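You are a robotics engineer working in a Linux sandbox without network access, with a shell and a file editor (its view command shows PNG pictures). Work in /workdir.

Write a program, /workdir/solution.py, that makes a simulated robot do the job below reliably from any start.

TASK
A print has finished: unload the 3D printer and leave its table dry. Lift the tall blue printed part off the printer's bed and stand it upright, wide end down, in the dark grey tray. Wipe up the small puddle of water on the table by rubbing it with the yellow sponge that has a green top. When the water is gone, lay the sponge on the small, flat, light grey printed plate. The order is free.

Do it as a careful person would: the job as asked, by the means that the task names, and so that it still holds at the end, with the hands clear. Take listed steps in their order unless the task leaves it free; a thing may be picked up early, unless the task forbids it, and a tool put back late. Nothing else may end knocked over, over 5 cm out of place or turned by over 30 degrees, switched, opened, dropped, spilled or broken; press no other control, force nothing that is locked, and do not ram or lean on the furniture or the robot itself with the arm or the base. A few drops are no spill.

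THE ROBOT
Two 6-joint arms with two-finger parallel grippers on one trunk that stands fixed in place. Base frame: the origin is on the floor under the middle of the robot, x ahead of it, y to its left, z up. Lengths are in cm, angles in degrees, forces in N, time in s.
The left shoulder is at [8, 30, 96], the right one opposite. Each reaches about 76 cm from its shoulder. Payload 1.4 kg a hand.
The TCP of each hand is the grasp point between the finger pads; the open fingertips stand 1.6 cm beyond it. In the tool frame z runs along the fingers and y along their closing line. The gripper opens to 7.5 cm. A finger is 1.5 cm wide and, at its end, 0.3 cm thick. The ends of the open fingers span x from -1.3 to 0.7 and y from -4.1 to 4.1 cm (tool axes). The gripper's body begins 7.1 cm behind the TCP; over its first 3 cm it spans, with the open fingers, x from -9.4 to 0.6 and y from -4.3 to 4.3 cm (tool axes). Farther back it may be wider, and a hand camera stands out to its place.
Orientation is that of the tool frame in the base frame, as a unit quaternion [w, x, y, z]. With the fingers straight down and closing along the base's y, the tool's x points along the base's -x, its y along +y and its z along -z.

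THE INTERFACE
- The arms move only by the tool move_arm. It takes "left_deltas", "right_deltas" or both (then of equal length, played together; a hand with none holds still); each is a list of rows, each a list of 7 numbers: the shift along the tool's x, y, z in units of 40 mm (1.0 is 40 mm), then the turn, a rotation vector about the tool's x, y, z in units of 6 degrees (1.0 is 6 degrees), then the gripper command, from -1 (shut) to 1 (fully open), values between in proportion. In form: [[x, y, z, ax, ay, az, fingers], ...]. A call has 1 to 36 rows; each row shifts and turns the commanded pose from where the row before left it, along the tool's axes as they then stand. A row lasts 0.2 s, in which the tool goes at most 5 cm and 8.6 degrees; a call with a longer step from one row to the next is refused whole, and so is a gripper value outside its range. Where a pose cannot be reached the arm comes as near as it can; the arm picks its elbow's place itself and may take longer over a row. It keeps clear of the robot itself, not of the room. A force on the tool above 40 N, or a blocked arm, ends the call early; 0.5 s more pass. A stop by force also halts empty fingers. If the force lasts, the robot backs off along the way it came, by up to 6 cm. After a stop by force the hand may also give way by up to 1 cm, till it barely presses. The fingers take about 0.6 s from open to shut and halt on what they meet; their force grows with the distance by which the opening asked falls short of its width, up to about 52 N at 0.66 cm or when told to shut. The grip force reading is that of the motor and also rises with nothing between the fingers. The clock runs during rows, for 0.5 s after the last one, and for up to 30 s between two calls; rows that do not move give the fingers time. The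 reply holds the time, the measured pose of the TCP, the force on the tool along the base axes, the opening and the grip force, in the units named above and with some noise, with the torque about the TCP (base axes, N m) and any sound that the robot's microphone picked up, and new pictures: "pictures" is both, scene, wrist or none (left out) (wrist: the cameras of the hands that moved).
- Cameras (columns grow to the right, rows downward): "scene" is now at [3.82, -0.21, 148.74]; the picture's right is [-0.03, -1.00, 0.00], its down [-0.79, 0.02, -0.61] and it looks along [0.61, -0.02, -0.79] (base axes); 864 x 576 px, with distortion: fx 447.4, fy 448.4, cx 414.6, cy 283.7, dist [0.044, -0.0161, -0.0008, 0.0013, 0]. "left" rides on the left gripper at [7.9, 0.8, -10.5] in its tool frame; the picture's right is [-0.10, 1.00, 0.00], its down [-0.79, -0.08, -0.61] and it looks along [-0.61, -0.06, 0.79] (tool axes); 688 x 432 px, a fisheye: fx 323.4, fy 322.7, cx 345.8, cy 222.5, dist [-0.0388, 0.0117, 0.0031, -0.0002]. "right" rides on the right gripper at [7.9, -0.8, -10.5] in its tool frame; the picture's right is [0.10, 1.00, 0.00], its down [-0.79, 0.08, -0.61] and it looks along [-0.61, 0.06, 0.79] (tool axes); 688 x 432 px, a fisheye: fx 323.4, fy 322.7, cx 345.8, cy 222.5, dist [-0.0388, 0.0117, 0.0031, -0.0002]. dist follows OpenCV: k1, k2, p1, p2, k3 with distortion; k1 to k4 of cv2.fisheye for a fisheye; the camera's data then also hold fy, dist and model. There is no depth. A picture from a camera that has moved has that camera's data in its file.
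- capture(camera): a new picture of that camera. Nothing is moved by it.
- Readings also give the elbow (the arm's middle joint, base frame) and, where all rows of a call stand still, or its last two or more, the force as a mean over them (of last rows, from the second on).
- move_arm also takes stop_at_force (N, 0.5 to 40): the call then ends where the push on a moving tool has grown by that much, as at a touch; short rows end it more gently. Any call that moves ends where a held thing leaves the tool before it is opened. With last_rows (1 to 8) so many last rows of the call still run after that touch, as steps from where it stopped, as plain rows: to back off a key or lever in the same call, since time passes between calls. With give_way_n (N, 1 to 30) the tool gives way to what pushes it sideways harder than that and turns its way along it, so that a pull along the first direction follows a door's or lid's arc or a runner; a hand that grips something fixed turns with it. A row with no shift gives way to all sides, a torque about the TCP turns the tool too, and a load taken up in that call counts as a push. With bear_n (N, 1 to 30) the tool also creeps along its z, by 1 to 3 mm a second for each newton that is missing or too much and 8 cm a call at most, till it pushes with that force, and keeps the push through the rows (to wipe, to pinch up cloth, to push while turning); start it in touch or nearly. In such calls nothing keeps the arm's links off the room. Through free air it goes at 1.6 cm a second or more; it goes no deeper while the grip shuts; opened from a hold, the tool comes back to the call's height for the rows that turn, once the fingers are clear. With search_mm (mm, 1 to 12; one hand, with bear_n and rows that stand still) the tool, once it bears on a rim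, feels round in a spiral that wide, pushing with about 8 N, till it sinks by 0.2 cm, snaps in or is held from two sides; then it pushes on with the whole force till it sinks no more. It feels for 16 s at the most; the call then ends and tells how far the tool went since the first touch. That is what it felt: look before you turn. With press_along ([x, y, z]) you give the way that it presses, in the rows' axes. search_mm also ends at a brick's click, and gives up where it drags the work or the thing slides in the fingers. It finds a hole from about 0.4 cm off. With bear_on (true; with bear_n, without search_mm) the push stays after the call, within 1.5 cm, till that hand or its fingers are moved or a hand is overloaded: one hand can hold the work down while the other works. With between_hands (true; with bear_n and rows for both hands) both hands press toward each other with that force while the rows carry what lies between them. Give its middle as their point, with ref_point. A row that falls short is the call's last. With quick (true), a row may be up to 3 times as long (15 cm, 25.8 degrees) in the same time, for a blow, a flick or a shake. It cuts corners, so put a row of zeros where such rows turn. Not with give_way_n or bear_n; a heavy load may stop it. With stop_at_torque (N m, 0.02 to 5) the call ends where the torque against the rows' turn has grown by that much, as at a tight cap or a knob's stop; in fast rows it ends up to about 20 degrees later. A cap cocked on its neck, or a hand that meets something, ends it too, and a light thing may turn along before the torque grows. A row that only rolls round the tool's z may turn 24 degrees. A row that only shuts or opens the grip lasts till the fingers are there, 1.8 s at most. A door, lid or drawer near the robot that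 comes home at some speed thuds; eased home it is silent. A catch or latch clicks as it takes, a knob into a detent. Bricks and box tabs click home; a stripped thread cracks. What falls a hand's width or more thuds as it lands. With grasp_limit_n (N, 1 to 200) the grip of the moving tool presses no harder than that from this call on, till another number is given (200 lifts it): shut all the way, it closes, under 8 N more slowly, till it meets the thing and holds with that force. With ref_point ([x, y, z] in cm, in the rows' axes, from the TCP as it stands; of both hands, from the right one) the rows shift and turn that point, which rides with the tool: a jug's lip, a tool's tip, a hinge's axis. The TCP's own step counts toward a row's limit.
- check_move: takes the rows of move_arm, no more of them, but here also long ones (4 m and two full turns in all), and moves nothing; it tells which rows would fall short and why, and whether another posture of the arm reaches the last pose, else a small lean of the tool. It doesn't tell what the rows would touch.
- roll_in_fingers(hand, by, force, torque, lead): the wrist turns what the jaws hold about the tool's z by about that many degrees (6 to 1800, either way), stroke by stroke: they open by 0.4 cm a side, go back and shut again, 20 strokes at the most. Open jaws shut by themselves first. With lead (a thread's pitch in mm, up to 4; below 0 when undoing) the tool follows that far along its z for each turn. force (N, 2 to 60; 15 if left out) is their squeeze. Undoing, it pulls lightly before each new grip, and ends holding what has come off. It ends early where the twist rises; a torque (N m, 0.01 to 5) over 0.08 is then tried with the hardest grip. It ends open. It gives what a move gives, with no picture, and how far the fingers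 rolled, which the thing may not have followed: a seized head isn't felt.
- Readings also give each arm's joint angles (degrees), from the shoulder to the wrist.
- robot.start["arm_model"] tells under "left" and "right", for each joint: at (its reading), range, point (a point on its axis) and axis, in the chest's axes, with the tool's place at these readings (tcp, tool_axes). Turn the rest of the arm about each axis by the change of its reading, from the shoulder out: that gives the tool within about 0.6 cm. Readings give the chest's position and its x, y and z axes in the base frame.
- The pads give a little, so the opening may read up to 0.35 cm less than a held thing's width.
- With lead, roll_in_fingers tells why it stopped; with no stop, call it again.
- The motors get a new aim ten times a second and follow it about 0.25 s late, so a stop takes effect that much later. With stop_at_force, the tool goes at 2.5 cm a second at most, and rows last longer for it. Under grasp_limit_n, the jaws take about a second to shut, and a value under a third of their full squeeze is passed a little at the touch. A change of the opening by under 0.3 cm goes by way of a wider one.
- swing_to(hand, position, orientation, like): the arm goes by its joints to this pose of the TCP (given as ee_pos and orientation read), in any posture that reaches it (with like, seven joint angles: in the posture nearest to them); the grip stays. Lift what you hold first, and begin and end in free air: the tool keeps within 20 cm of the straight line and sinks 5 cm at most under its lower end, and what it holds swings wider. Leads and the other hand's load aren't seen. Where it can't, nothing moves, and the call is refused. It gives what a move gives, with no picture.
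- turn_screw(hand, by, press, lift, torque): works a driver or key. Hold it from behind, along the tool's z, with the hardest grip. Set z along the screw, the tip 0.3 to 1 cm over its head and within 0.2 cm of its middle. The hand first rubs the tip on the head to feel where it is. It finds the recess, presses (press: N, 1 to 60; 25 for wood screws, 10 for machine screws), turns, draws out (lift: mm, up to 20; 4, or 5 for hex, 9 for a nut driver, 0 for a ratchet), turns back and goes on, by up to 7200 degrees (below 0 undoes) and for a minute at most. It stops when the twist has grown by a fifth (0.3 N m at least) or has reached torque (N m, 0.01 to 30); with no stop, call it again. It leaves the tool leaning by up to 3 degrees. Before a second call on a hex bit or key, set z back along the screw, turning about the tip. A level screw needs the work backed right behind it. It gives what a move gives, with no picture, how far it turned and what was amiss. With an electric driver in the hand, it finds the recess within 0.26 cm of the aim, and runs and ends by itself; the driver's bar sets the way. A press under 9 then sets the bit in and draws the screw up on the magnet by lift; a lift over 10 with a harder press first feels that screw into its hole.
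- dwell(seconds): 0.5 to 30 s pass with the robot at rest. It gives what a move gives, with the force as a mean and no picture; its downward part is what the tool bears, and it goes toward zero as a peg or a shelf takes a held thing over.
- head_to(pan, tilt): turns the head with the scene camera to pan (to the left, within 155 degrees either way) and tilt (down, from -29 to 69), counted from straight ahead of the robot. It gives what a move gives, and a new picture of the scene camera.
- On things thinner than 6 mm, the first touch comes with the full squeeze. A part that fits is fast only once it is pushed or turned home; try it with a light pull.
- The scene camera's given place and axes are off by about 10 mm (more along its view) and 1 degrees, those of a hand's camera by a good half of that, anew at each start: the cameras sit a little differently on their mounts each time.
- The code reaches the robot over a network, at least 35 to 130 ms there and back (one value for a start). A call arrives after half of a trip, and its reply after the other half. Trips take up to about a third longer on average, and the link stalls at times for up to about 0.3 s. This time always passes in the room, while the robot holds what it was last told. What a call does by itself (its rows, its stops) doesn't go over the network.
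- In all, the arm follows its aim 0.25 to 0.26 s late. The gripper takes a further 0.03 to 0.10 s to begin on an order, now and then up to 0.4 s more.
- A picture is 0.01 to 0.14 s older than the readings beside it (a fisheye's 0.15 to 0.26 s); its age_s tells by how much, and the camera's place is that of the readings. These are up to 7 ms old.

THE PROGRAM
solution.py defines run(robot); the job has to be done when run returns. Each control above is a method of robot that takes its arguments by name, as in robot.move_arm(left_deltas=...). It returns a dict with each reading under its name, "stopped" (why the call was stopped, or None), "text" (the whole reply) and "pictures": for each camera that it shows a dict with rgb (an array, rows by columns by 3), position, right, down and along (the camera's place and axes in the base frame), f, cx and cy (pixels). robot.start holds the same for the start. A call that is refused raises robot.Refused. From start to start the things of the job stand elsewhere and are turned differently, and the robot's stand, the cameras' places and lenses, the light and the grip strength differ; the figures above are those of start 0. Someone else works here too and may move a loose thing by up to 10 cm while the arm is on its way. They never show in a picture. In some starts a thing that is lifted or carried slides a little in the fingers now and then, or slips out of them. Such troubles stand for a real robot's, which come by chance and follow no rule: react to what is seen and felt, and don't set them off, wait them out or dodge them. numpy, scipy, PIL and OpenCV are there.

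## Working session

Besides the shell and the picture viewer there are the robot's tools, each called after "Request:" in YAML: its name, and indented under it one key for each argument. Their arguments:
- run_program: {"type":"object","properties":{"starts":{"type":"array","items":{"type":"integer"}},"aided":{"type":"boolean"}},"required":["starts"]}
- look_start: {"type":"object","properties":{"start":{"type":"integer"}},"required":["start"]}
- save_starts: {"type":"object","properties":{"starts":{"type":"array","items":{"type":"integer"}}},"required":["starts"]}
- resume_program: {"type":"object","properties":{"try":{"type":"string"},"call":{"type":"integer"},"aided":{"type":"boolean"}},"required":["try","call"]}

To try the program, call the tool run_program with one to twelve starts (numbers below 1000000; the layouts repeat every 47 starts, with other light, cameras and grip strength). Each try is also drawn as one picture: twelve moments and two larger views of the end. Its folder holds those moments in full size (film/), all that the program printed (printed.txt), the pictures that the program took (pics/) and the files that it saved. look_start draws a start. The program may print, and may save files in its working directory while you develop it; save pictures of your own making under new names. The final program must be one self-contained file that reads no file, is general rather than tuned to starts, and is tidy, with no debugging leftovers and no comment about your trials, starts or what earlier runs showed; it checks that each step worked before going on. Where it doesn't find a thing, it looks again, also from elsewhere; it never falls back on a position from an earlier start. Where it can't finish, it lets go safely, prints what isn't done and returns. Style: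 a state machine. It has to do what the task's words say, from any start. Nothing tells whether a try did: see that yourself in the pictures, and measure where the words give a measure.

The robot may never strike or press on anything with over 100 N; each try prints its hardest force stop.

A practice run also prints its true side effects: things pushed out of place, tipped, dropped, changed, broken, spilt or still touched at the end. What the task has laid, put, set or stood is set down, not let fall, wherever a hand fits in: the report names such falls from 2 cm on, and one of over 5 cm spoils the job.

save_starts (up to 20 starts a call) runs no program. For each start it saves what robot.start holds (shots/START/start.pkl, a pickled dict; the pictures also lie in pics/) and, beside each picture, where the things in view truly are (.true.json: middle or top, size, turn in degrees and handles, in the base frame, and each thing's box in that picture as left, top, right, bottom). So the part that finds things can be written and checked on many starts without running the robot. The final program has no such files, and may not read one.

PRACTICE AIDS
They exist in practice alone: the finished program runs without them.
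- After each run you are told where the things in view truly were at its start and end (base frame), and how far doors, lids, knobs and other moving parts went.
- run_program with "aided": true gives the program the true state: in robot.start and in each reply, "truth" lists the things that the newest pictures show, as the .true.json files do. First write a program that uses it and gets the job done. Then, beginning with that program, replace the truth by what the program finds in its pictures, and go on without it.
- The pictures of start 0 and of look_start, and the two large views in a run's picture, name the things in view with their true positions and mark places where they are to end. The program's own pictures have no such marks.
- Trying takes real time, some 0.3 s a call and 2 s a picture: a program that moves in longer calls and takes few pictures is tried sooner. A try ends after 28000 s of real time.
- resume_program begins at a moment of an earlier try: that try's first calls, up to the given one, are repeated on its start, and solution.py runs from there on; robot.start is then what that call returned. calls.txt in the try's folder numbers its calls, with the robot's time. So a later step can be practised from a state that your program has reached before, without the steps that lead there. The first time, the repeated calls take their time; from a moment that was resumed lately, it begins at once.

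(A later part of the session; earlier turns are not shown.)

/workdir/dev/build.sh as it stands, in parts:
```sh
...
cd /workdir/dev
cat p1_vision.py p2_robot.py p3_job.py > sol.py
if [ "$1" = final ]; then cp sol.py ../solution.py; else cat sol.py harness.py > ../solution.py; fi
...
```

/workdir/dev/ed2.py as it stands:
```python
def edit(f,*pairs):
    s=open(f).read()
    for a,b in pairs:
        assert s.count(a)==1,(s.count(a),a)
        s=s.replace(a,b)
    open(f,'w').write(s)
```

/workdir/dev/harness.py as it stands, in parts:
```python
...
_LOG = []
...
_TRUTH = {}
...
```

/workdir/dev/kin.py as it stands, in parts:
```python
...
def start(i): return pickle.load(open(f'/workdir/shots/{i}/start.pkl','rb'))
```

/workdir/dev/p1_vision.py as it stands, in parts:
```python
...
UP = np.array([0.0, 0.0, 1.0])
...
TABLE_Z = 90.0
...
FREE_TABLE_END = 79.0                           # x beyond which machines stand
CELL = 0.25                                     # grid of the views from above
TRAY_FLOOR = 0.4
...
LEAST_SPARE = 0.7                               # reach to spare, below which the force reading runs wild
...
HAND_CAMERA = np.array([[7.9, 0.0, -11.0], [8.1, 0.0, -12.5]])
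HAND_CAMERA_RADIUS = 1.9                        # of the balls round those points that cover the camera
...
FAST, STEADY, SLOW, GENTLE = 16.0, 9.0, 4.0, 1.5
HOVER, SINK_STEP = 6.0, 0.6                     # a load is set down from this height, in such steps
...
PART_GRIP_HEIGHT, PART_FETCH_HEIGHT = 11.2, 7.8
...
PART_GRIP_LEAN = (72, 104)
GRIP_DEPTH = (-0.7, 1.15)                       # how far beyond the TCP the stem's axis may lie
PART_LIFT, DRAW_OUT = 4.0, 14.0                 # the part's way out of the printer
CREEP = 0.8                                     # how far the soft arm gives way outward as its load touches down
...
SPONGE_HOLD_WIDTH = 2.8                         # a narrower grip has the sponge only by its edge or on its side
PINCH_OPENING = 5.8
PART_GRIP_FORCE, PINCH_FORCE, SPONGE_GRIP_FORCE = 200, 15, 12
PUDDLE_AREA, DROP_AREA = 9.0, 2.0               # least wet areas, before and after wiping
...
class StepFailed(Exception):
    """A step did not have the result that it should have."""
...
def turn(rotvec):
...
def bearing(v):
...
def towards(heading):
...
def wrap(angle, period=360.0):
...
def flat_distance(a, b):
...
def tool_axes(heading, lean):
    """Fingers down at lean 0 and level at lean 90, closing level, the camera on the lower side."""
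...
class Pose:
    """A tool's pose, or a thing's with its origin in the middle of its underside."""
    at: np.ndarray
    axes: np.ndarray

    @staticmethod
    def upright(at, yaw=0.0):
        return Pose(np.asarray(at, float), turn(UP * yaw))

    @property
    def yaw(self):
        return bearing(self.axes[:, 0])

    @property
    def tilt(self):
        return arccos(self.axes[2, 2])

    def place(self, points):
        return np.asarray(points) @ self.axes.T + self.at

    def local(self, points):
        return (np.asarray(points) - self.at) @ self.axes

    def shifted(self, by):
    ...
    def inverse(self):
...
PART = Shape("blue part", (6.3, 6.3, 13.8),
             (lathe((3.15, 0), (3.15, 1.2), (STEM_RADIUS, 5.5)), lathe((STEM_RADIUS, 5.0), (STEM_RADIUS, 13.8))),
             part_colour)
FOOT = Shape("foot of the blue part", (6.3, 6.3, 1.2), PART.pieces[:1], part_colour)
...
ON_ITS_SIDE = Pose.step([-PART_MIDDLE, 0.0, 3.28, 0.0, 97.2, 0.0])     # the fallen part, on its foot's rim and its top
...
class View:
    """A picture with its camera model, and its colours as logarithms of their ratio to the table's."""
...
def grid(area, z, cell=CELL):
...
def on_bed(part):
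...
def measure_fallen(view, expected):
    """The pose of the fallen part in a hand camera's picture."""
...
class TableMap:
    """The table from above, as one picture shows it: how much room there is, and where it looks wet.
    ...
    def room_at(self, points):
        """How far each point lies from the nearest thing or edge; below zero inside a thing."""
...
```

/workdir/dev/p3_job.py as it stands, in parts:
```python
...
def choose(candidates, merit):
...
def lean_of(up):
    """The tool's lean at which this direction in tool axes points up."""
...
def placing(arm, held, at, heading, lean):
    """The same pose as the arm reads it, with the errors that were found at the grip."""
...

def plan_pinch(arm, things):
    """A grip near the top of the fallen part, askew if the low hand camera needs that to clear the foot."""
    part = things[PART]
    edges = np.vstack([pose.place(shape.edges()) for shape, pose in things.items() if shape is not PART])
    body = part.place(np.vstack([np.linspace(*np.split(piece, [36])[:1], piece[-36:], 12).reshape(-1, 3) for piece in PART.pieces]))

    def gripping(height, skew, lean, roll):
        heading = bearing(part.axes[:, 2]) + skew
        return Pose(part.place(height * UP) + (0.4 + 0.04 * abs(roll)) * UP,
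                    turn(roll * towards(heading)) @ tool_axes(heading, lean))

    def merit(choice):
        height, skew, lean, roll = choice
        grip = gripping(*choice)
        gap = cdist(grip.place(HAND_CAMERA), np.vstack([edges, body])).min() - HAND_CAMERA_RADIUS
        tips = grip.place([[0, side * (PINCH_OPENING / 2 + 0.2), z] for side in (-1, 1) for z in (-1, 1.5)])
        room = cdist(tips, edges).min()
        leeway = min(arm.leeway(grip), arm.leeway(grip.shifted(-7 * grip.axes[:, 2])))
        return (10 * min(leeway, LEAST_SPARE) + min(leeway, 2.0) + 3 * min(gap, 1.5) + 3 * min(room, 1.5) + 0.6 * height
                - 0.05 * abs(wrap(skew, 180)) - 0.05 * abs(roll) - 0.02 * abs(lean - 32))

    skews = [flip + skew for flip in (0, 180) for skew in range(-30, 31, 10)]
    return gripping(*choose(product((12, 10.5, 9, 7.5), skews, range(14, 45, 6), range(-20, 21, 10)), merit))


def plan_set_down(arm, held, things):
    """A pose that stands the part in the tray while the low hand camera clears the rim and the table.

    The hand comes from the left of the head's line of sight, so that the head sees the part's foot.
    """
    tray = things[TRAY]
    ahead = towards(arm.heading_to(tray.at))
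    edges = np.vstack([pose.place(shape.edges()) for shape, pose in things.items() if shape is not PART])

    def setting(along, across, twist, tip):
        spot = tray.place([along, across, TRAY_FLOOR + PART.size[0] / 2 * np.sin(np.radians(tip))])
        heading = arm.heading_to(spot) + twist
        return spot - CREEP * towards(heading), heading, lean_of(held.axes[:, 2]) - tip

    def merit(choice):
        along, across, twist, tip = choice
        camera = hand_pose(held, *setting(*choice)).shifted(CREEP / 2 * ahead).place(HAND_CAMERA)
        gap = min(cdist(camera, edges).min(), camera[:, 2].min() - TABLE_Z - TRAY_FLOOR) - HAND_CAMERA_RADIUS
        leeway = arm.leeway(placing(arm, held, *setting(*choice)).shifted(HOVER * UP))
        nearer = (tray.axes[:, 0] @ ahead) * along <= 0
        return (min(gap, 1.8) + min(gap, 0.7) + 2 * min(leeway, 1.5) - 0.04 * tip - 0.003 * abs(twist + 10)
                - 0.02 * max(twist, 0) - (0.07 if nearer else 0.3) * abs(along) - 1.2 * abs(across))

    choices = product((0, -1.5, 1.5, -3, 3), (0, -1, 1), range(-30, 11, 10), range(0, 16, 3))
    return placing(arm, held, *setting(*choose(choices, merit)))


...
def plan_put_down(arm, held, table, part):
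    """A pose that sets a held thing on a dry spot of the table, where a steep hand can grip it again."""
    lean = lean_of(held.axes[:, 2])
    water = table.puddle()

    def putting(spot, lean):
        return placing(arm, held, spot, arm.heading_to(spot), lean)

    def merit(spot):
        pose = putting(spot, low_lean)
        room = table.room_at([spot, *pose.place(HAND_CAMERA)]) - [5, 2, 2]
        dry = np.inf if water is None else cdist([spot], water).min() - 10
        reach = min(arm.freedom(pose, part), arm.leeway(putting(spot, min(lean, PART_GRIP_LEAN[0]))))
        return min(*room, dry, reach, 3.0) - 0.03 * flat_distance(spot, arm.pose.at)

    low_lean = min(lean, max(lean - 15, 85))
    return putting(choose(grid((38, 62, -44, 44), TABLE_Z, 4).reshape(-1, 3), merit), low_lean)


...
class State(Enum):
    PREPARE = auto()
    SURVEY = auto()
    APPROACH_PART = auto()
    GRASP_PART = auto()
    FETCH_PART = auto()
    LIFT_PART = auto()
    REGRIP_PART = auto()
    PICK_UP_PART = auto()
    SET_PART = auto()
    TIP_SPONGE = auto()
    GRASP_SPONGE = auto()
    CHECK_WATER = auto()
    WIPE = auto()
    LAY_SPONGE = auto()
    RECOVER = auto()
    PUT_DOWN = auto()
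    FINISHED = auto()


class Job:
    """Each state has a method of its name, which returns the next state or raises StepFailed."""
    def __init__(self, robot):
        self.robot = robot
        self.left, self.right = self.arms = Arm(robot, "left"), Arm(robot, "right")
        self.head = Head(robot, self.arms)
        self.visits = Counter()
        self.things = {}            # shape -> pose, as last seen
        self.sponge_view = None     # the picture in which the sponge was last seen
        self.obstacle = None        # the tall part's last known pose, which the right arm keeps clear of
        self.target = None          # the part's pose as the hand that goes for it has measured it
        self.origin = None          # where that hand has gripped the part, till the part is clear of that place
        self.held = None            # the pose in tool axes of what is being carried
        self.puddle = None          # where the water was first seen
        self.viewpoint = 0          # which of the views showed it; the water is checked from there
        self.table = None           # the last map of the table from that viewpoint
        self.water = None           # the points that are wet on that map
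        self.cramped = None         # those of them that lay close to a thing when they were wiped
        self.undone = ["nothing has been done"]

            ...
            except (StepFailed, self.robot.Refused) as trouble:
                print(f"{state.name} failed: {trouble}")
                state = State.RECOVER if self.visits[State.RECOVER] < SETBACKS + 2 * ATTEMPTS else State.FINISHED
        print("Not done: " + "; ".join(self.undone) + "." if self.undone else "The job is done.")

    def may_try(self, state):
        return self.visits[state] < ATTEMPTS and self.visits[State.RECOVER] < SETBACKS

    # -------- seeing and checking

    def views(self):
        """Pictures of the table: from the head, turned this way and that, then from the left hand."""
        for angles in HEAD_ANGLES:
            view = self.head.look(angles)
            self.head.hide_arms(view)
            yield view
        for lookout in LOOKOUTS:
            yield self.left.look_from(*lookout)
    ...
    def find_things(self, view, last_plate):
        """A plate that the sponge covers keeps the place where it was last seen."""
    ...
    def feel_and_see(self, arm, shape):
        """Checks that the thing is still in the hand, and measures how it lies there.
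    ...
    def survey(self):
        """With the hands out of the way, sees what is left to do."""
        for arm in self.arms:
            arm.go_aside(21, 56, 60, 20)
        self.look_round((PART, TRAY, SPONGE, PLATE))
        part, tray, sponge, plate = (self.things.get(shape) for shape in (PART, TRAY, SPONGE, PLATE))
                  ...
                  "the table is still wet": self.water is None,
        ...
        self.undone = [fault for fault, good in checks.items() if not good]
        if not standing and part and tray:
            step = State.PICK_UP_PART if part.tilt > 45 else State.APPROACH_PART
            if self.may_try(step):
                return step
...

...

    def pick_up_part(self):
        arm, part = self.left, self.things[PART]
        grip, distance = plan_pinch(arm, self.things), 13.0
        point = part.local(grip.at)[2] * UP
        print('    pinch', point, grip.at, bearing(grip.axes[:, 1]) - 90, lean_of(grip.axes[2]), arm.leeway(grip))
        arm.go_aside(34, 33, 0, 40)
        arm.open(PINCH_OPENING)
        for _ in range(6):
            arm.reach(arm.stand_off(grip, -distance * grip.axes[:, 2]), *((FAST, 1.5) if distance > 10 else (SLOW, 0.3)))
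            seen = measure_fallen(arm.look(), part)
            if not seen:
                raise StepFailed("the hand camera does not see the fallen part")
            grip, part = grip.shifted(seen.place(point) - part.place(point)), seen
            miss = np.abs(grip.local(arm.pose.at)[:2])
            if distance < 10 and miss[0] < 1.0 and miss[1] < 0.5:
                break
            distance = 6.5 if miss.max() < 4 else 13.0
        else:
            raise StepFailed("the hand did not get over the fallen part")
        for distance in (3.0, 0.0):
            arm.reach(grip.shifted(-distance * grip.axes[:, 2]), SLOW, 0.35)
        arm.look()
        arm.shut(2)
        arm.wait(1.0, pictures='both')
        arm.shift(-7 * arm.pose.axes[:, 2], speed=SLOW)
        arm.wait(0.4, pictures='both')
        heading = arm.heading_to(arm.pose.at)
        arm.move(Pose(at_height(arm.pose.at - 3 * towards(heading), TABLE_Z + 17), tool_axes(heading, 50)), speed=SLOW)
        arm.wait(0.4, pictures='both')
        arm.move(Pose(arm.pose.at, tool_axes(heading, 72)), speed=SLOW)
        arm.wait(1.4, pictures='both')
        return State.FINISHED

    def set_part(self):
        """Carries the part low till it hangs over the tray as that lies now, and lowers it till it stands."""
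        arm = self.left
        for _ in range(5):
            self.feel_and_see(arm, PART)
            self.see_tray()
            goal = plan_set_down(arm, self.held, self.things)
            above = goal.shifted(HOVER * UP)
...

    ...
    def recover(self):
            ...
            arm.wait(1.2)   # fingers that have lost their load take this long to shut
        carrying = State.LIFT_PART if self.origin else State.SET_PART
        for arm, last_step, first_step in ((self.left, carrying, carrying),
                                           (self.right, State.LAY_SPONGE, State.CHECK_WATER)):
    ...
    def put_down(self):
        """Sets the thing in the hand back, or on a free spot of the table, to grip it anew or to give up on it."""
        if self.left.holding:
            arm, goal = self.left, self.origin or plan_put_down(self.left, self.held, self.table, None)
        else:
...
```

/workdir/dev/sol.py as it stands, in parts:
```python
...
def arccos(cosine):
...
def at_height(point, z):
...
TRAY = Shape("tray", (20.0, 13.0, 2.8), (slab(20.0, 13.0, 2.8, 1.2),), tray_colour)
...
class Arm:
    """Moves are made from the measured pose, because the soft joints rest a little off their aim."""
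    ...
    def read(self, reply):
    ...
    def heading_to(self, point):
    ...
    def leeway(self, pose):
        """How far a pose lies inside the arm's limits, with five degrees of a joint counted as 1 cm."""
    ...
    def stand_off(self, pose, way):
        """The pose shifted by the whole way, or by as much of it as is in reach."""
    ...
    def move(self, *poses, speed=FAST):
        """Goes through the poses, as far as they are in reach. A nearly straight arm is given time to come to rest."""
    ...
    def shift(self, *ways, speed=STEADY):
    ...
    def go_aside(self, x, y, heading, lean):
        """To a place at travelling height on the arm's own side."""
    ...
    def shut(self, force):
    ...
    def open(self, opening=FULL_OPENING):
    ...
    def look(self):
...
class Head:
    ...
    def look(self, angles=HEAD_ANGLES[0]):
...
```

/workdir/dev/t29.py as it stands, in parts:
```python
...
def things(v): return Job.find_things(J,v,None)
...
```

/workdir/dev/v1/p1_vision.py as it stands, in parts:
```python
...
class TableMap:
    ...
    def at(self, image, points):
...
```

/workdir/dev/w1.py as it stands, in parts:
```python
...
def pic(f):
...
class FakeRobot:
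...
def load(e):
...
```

```bash
cd /workdir/dev; python3 - <<'E'
from ed2 import edit
import re
s=open('p3_job.py').read()
a=s.index('def plan_pinch(');b=s.index('def plan_set_down(')
s=s[:a]+'''def gripped_lying(grip, part):
    """The fallen part's pose in tool axes once the shutting fingers have turned it into line."""
    stem = part.local(grip.at)[2] * UP
    axes = tool_axes(0, lean_of(part.axes[:, 2] @ grip.axes)).T
    return Pose(grip.local(part.place(stem)) * [1, 0, 1] - axes @ stem, axes)


def can_stand(held):
    """Whether a part held like this can be set on its foot with the hand camera clear of the table."""
    return 0 < lean_of(held.axes[:, 2]) < PART_GRIP_LEAN[1] and held.inverse().at[2] > PART_GRIP_HEIGHT - 0.5


def plan_pick_up(arm, things, printer_front):
    """A grip from above on the fallen part's stem, if there is one: best one that can also stand it up."""
    part = things[PART]
    edges = np.vstack([pose.place(shape.edges()) for shape, pose in things.items() if shape is not PART])
    foot = np.vstack([FOOT.pieces[0] * [share, share, 1] for share in (0.0, 0.5, 1.0)])
    fingers = np.vstack(arm.fingers())
    tips = [[0.0, side * (arm.width / 2 + 0.2), z] for side in (-1, 1) for z in (-1.0, 1.5)]

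    def gripping(height, skew, lean, roll):
        heading = bearing(part.axes[:, 2]) + skew
        return Pose(part.place(height * UP) + (0.4 + 0.04 * abs(roll)) * UP,
                    turn(roll * towards(heading)) @ tool_axes(heading, lean))

    def spare(grip):
        gaps = cdist(grip.place(HAND_CAMERA), edges), cdist(HAND_CAMERA, gripped_lying(grip, part).place(foot))
        return [min(arm.leeway(grip), arm.leeway(grip.shifted(-5 * grip.axes[:, 2]))) - LEAST_SPARE,
                min(map(np.min, gaps)) - HAND_CAMERA_RADIUS - 0.3,
                cdist(grip.place(tips)[:, :2], edges[:, :2]).min() - 0.5,
                printer_front - grip.place(fingers)[:, 0].max()]

    def merit(choice):
        height, skew, lean, roll = choice
        grip = gripping(*choice)
        return (2 * np.minimum(spare(grip), 1.2).sum() + 5 * can_stand(gripped_lying(grip, part)) + 0.2 * height
                - 0.08 * abs(wrap(skew, 180)) - 0.06 * abs(roll) - 0.02 * lean)

    skews = [flip + skew for flip in (0, 180) for skew in (0, -15, 15, -30, 30)]
    choices = product((11.8, 10.2, 8.8, 7.5), skews, range(-12, 45, 7), range(-20, 21, 10))
    choices = [choice for choice in choices if min(spare(gripping(*choice))) > 0]
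    return gripping(*choose(choices, merit)) if choices else None


def plan_lay_down(arm, held, table):
    """A pose that lays the fallen part on a free spot, turned so that a grip that can stand it up is in reach."""
    lean = wrap(lean_of(held.axes[:, 2]) - ON_ITS_SIDE.tilt, 180)
    height = ON_ITS_SIDE.place(held.inverse().at[2] * UP)[2] + 0.4 + arm.height_error

    def laying(spot, twist):
        return Pose(spot + height * UP, tool_axes(arm.heading_to(spot) + twist, lean))

    def merit(choice):
        pose = laying(*choice)
        part = pose @ held
        steep = Pose(part.place(PART_GRIP_HEIGHT * UP), tool_axes(bearing(part.axes[:, 2]), -5))
        reach = min(arm.leeway(p.shifted(rise * UP)) for p in (pose, steep) for rise in (0, HOVER + 2))
        room = table.room_at([part.at, pose.at, pose.place(HAND_CAMERA[1])]) - [5, 5, 1]
        return min(reach, 2.0) + min(*room, 2.0) + 3 * min(reach, *room, 0.8) - 0.01 * flat_distance(pose.at, arm.pose.at)

    return laying(*choose(product(grid((34, 54, 4, 48), TABLE_Z, 3).reshape(-1, 3), range(-100, 101, 20)), merit))


'''+s[b:]
a=s.index('    def pick_up_part(');b=s.index('    def set_part(')
s=s[:a]+'''    def pick_up_part(self):
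        """Lines the fingers up over the stem of a part that has fallen over, grips it and lifts it as it lies."""
        arm, part = self.left, self.things[PART]
        arm.open(PICK_UP_OPENING)
        grip, distance = plan_pick_up(arm, self.things, self.printer_front), 12.0
        if not grip:
            raise StepFailed("the fallen part lies where the hand cannot get at it")
        stem = part.local(grip.at)[2] * UP
        arm.go_aside(34, 33, 0, 40)
        for _ in range(7):
            arm.reach(arm.stand_off(grip, -distance * grip.axes[:, 2]),
                      *((FAST, 1.5) if distance > 10 else (SLOW, 0.3)))
            seen = measure_fallen(arm.look(), part)
            if not seen or flat_distance(seen.at, self.things[PART].at) > 4:
                raise StepFailed("the hand camera does not show the fallen part where it was seen from afar")
            grip, part = grip.shifted(seen.place(stem) - part.place(stem)), seen
            miss = np.abs(grip.local(arm.pose.at)[:2])
            if distance < 10 and miss[0] < 1.0 and miss[1] < 0.5:
                break
            distance = 6.0
        else:
            raise StepFailed("the hand did not get over the fallen part")
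        for distance in (3.0, 0.0):
            arm.reach(grip.shifted(-distance * grip.axes[:, 2]), SLOW, 0.35)
        self.held, self.origin = gripped_lying(arm.pose, part), None
        arm.height_error = part.place(stem)[2] - self.things[PART].place(stem)[2]
        arm.shut(PART_GRIP_FORCE)
        if not 2.3 < arm.width < 3.8:
            arm.open()
            raise StepFailed("the fingers did not close on the stem")
        arm.shift(3 * UP, -HOVER * arm.pose.axes[:, 2], speed=SLOW)
        return State.TURN_PART

    def turn_part(self):
        """Turns the part upright. One that could not be gripped for that is first laid nearer to the arm."""
        arm = self.left
        if not can_stand(self.held):
            return State.PUT_DOWN
        spot = np.array([50.0, 26.0, TABLE_Z + HOVER + 2])
        arm.move(placing(arm, self.held, spot, arm.heading_to(spot), lean_of(self.held.axes[:, 2])), speed=STEADY)
        self.feel_and_see(arm, PART)
        self.things[PART] = arm.pose @ self.held
        if self.fallen:
            raise StepFailed("the blue part did not come upright")
        return State.SET_PART

'''+s[b:]
open('p3_job.py','w').write(s)
edit('p3_job.py',
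('''    PICK_UP_PART = auto()
''','''    PICK_UP_PART = auto()
    TURN_PART = auto()
'''),
('''        self.target = None ''','''        self.printer_front = FREE_TABLE_END - 10.0      # x of its keys and bed, until the part on the bed shows it
        self.target = None '''),
('''    # -------- seeing and checking
''','''    @property
    def fallen(self):
        return PART in self.things and self.things[PART].tilt > 45

    # -------- seeing and checking
'''),
('''        if not standing and part and tray:
            step = State.PICK_UP_PART if part.tilt > 45 else State.APPROACH_PART
''','''        if part and on_bed(part):
            self.printer_front = part.at[0] - PRINTER_FRONT
        if not standing and part and tray:
            step = State.PICK_UP_PART if self.fallen else State.APPROACH_PART
'''),
('''        carrying = State.LIFT_PART if self.origin else State.SET_PART
''','''        carrying = State.LIFT_PART if self.origin else State.TURN_PART if self.fallen else State.SET_PART
'''),
('''        if self.left.holding:
            arm, goal = self.left, self.origin or''','''        if self.left.holding and self.fallen:
            arm, goal = self.left, plan_lay_down(self.left, self.held, self.table)
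        elif self.left.holding:
            arm, goal = self.left, self.origin or'''))
edit('p1_vision.py',('PINCH_OPENING = 5.8\n',''),
('''PART_LIFT, DRAW_OUT =''','''PICK_UP_OPENING = 5.8                           # of the fingers round a fallen part
PART_LIFT, DRAW_OUT ='''),
('''CELL = 0.25 ''','''PRINTER_FRONT = 8.0                             # a hand on the table stays this far short of the part on the bed
CELL = 0.25 '''))
E
grep -n "arm.open()" p3_job.py | head; sed -i 's/_STATE\[0\] == .PICK_UP_PART. and/_STATE[0] in ("PICK_UP_PART", "TURN_PART") and/; s/(.FETCH_PART., .LIFT_PART., .SET_PART., .PUT_DOWN.)/("FETCH_PART", "LIFT_PART", "SET_PART", "PUT_DOWN", "PICK_UP_PART", "TURN_PART")/' harness.py; ./build.sh
cat > l3.py <<'E'
from w1 import *
import time
np.set_printoptions(precision=2,suppress=True,linewidth=200)
st=pickle.load(open('/workdir/shots/0/start.pkl','rb'));arm=Arm(FakeRobot(st),'left');arm.width=5.8
v=View(pic('/workdir/runs/053_start261767/pics/060_scene.png'));th=Job.find_things(J,v,None);T=TableMap(v,th)
def desc(g,p):
    h=gripped_lying(g,p);return 'h%.1f hd%+4.0f rho%+4.0f lee%.1f %s'%(h.inverse().at[2],wrap(bearing(g.axes[:,1])-90-arm.heading_to(g.at)),lean_of(h.axes[:,2]),arm.leeway(g),'STAND' if can_stand(h) else '')
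def one(a):
    x,y,yaw=a;p=Pose.upright([x,y,TABLE_Z],yaw)@ON_ITS_SIDE;t=time.time()
    g=plan_pick_up(arm,{**th,PART:p},73)
    if not g: return f'{a} none'
    s=f'{a} '+desc(g,p);h=gripped_lying(g,p)
    if not can_stand(h):
        arm.pose=g;l=plan_lay_down(arm,h,T);q=l@h
        s+=f' -> lay {l.at} lee {arm.leeway(l):.1f} tilt {q.tilt:.0f} foot {q.at}'
        g=plan_pick_up(arm,{**th,PART:q},73);s+=' -> '+(desc(g,q) if g else 'none')
    return s+f' {time.time()-t:.1f}s'
if __name__=='__main__':
    with Pool() as P:
        for r in P.map(one,[(x,y,yaw) for x,y in((50,22),(57,12),(64,20),(63.5,-4)) for yaw in range(0,360,45)]): print(r)
E
time python3 l3.py
```

```text
476:            arm.open()
549:            arm.open()
616:        arm.open()
649:            arm.open()
717:                arm.open()
1757 ../solution.py
(50, 22, 0) h10.1 hd  +9 rho+120 lee4.8  -> lay [43.   25.   92.41] lee 4.4 tilt 97 foot [42.59 35.11 93.29] -> h11.7 hd -78 rho +85 lee5.4 STAND 1.8s
(50, 22, 45) h11.7 hd +49 rho +99 lee3.9 STAND 0.6s
(50, 22, 90) h11.7 hd +92 rho +85 lee5.4 STAND 0.6s
(50, 22, 135) h11.7 hd+110 rho +86 lee2.2 STAND 0.7s
(50, 22, 180) h11.7 hd +12 rho -88 lee5.3  -> lay [43.   25.   92.21] lee 3.8 tilt 83 foot [42.53 36.6  90.34] -> h11.9 hd -80 rho +92 lee4.2 STAND 1.9s
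(50, 22, 225) h11.7 hd-102 rho +85 lee3.7 STAND 0.7s
(50, 22, 270) h11.7 hd -72 rho +99 lee4.3 STAND 0.6s
(50, 22, 315) h11.4 hd -61 rho+103 lee2.4 STAND 0.6s
(57, 12, 0) h10.1 hd +18 rho+141 lee4.7  -> lay [43.   25.   92.41] lee 3.2 tilt 97 foot [42.59 35.11 93.29] -> h11.7 hd -78 rho +85 lee5.4 STAND 1.7s
(57, 12, 45) h11.7 hd +59 rho+120 lee2.2  -> lay [43.   25.   92.22] lee 4.5 tilt 97 foot [42.53 36.71 92.57] -> h11.7 hd -80 rho +99 lee4.2 STAND 1.7s
(57, 12, 90) h11.7 hd+103 rho +85 lee3.1 STAND 0.6s
(57, 12, 135) h11.7 hd -29 rho -74 lee5.3  -> lay [43.   31.   92.21] lee 4.3 tilt 83 foot [45.32 19.63 90.34] -> h11.9 hd+100 rho +71 lee4.5 STAND 1.8s
(57, 12, 180) h11.7 hd +22 rho -81 lee3.2  -> lay [43.   31.   92.21] lee 4.0 tilt 83 foot [45.32 19.63 90.34] -> h11.9 hd+100 rho +71 lee4.5 STAND 1.8s
(57, 12, 225) h11.7 hd-109 rho +85 lee1.8 STAND 0.6s
(57, 12, 270) h11.4 hd -94 rho +96 lee1.3 STAND 0.6s
(57, 12, 315) h10.1 hd -24 rho+141 lee4.3  -> lay [43.   25.   92.41] lee 3.2 tilt 97 foot [42.59 35.11 93.29] -> h11.7 hd -78 rho +85 lee5.4 STAND 1.7s
(64, 20, 0) h7.4 hd  +9 rho+141 lee2.9  -> lay [43.   25.   92.75] lee 3.2 tilt 97 foot [42.7  32.43 93.29] -> h11.7 hd -74 rho +85 lee4.9 STAND 1.7s
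(64, 20, 45) h10.1 hd +51 rho+141 lee2.9  -> lay [43.   25.   92.42] lee 3.2 tilt 97 foot [42.59 35.12 92.57] -> h11.7 hd -78 rho +99 lee4.2 STAND 1.7s
(64, 20, 90) h11.6 hd+109 rho +90 lee1.7 STAND 0.5s
(64, 20, 135) h11.8 hd+111 rho +80 lee1.3 STAND 0.6s
(64, 20, 180) h11.7 hd +11 rho -67 lee4.9  -> lay [43.   31.   92.21] lee 4.5 tilt 83 foot [44.71 42.48 90.34] -> h11.9 hd-100 rho +71 lee4.5 STAND 1.8s
(64, 20, 225) h11.8 hd-105 rho +80 lee2.6 STAND 0.6s
(64, 20, 270) h10.2 hd -61 rho+129 lee2.2  -> lay [43.   25.   92.41] lee 4.4 tilt 97 foot [42.59 35.21 92.56] -> h11.7 hd -78 rho +99 lee4.2 STAND 1.7s
(64, 20, 315) h8.7 hd -33 rho+141 lee2.1  -> lay [43.   25.   92.59] lee 3.2 tilt 97 foot [42.65 33.73 92.9 ] -> h11.7 hd -76 rho +85 lee5.3 STAND 1.7s
(63.5, -4, 0) none
(63.5, -4, 45) none
(63.5, -4, 90) h11.4 hd -34 rho -64 lee2.2  -> lay [43.   28.   92.25] lee 4.5 tilt 83 foot [44.35 16.88 89.75] -> h11.9 hd +99 rho +71 lee4.6 STAND 1.8s
(63.5, -4, 135) h8.7 hd -15 rho -53 lee2.1  -> lay [43.   31.   92.59] lee 4.4 tilt 83 foot [44.69 22.71 90.4 ] -> h11.9 hd +95 rho +71 lee4.3 STAND 1.7s
(63.5, -4, 180) h11.7 hd +34 rho -53 lee2.5  -> lay [43.   28.   92.21] lee 4.6 tilt 83 foot [45.61 39.21 89.97] -> h11.9 hd-100 rho +71 lee4.5 STAND 1.7s
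(63.5, -4, 225) none
(63.5, -4, 270) none
(63.5, -4, 315) none
real	0m20.537s
user	0m37.804s
sys	0m0.107s
```

```bash
cd /workdir/dev; python3 - <<'E'
from ed2 import edit
edit('p3_job.py',
('''    lean = wrap(lean_of(held.axes[:, 2]) - ON_ITS_SIDE.tilt, 180)
''','''    lean = lean_of(held.axes[:, 2])
    lean -= np.sign(lean) * ON_ITS_SIDE.tilt
'''),
('+ 5 * can_stand(','+ 3.5 * can_stand('),
('''        arm.open(PICK_UP_OPENING)
        grip, distance = plan_pick_up(arm, self.things, self.printer_front), 12.0
        if not grip:
            raise StepFailed("the fallen part lies where the hand cannot get at it")
''','''        arm.open(PICK_UP_OPENING)
        grip, distance = plan_pick_up(arm, self.things, self.printer_front), 12.0
        if not grip:
            arm.open()
            raise StepFailed("the fallen part lies where the hand cannot get at it")
'''))
E
./build.sh; cat > inject7.py <<'E'


# ======== fault injection (development only): the part is let fall on the way; the run ends once it stands
_done = set()
_sp = Job.set_part
def _set_part(self):
    if not _done:
        _done.add(1)
        rng = np.random.default_rng(int(_LOG[0][1]['pictures']['scene']['f'] * 1000) + SEED)
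        arm, tray = self.left, self.things[TRAY]
        share, way = rng.uniform(0.15, 0.9), rng.uniform(0, 360)
        arm.shift(UP * (TABLE_Z + 18 - arm.pose.at[2]))
        at = at_height(arm.pose.at + share * (tray.at - arm.pose.at), TABLE_Z + 16.5) - 3 * towards(0)
        axes = turn(np.cross(UP, towards(way)) * 33) @ tool_axes(arm.heading_to(at), lean_of(self.held.axes[:, 2]))
        print(f'INJECT drop share {share:.2f} way {way:.0f}')
        arm.move(Pose(at, axes), speed=STEADY); arm.open()
        arm.move(Pose(arm.pose.at + 3 * UP, tool_axes(arm.heading_to(at), 70)))
        raise StepFailed('injected')
    return _sp(self)
Job.set_part = _set_part
_sv = Job.survey
def _survey(self):
    s = _sv(self)
    t = _TRUTH.get('blue printed part')
    if _done and t: print(f"[{t['centre']} tilt {t.get('tilt')}]")
    return State.FINISHED if s is State.GRASP_SPONGE else s
Job.survey = _survey
_pp = plan_pick_up
def plan_pick_up(arm, things, front):
    g = _pp(arm, things, front)
    if g:
        h = gripped_lying(g, things[PART])
        print('plan h%.1f hd%+.0f rho%+.0f roll%.0f lee%.1f dir%.0f' % (h.inverse().at[2], wrap(bearing(g.axes[:, 1]) - 90 - arm.heading_to(g.at)), lean_of(h.axes[:, 2]), 90 - arccos(g.axes[2, 1]), arm.leeway(g), bearing(things[PART].axes[:, 2])))
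    return g
E
(cat sol.py harness.py; echo "SEED = 0"; cat inject7.py) > ../solution.py; python3 -c "import ast;ast.parse(open('../solution.py').read())"
```

```text
1759 ../solution.py
```

Request:
resume_program:
  try: "053_start261767"
  call: 46
  aided: true

```text
start 261767: the program ran to its end; ended at 170 s after 52 calls; force stops 0; side effects: blue part is still touched; sponge was laid on the spill, not wiped over it; picture: runs/056_start261767/film.png
truly, at the start (base frame, cm): blue printed part middle [81.0, 23.9, 105.8], turned -90.0 degrees; finished parts tray middle [63.5, -4.2, 91.4], turned -1.0 degrees; sponge middle [51.4, -30.9, 91.6]; grey printed plate middle [44.4, 0.2, 90.7], turned -12.0 degrees; hex key middle [65.0, 34.0, 90.2], turned -78.0 degrees; pliers middle [47.2, 59.9, 90.8], turned -90.0 degrees; scrap tub middle [68.0, -37.0, 93.5], turned -90.0 degrees; printed test cube middle [68.5, 51.0, 91.0], turned 21.0 degrees
truly, at the end (base frame, cm): blue printed part middle [49.4, 25.7, 102.5], turned -63.0 degrees; finished parts tray middle [63.5, -4.2, 91.4], turned -1.0 degrees; sponge middle [51.4, -30.9, 91.6]; grey printed plate middle [44.4, 0.2, 90.7], turned -12.0 degrees; hex key middle [65.0, 34.0, 90.2], turned -78.0 degrees; printed test cube middle [68.5, 51.0, 91.0], turned 21.0 degrees; print bed middle [84.5, 23.5, 98.0], slid to 16.97 (shut 0.0, open 17.0); print key middle [75.4, -0.7, 106.1], slid to -0.0 (shut 0.0, open 0.3); heat key middle [75.4, -0.7, 103.0], slid to -0.0 (shut 0.0, open 0.3); bed key middle [75.4, -0.7, 99.9], slid to -0.0 (shut 0.0, open 0.3); printer power switch middle [75.2, -0.7, 96.7], turned to 14.0 degrees (shut -14.0, open 14.0); pliers middle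 [47.2, 59.9, 90.8], turned -90.0 degrees; head cable chain middle [86.0, 30.9, 122.0], slid to 0.0 (shut 0.0, open 5.5); stop key middle [75.4, -4.3, 106.1], slid to -0.0 (shut 0.0, open 0.3); feed key middle [75.4, -4.3, 103.0], slid to -0.0 (shut 0.0, open 0.3); home key middle [75.4, -4.3, 99.9], slid to -0.0 (shut 0.0, open 0.3)
truly, parts that move: bed key slides from 0 (shut) to 3 (open) mm: -0 at the start, -0 to -0 on the way, -0 at the end; printer power switch turns from -14 (shut) to 14 (open) degrees: 14 at the start, 14 to 14 on the way, 14 at the end; heat key slides from 0 (shut) to 3 (open) mm: -0 at the start, -0 to -0 on the way, -0 at the end; print key slides from 0 (shut) to 3 (open) mm: -0 at the start, -0 to -0 on the way, -0 at the end; home key slides from 0 (shut) to 3 (open) mm: -0 at the start, -0 to -0 on the way, -0 at the end; feed key slides from 0 (shut) to 3 (open) mm: -0 at the start, -0 to -0 on the way, -0 at the end; stop key slides from 0 (shut) to 3 (open) mm: -0 at the start, -0 to -0 on the way, -0 at the end; print bed slides from 0 (shut) to 170 (open) mm: 169.7 at the start, 169.7 to 169.7 on the way, 169.7 at the end
Traceback (most recent call last):
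  File "solution.py", line 1740, in run
    _run(_Proxy(robot))
    ~~~~^^^^^^^^^^^^^^^
  File "solution.py", line 1648, in run
    Job(robot).run()
    ~~~~~~~~~~~~~~^^
  File "solution.py", line 1204, in run
    state = getattr(self, state.name.lower())()
  File "solution.py", line 1769, in _set_part
    rng = np.random.default_rng(int(_LOG[0][1]['pictures']['scene']['f'] * 1000) + SEED)
                                    ~~~~~~~~~~~~~~~~~~~~~~^^^^^^^^^
KeyError: 'scene'
Traceback (most recent call last):
  File "solution.py", line 1740, in run
    _run(_Proxy(robot))
    ~~~~^^^^^^^^^^^^^^^
  File "solution.py", line 1648, in run
    Job(robot).run()
    ~~~~~~~~~~~~~~^^
  File "solution.py", line 1204, in run
    state = getattr(self, state.name.lower())()
  File "solution.py", line 1769, in _set_part
    rng = np.random.default_rng(int(_LOG[0][1]['pictures']['scene']['f'] * 1000) + SEED)
                                    ~~~~~~~~~~~~~~~~~~~~~~^^^^^^^^^
KeyError: 'scene'

blue p [-14.6  29.6  11.1] 11; sponge [ 13.3 -29.    0.9] ; PREPARE SURVEY PICK_UP_PART 
plan h8.8 hd-20 rho+140 roll0 lee3.2 dir-42
 TURN_PART PUT_DOWN SURVEY PICK_UP_PART 
plan h11.7 hd-73 rho+86 roll10 lee4.8 dir-83
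 TURN_PART
```

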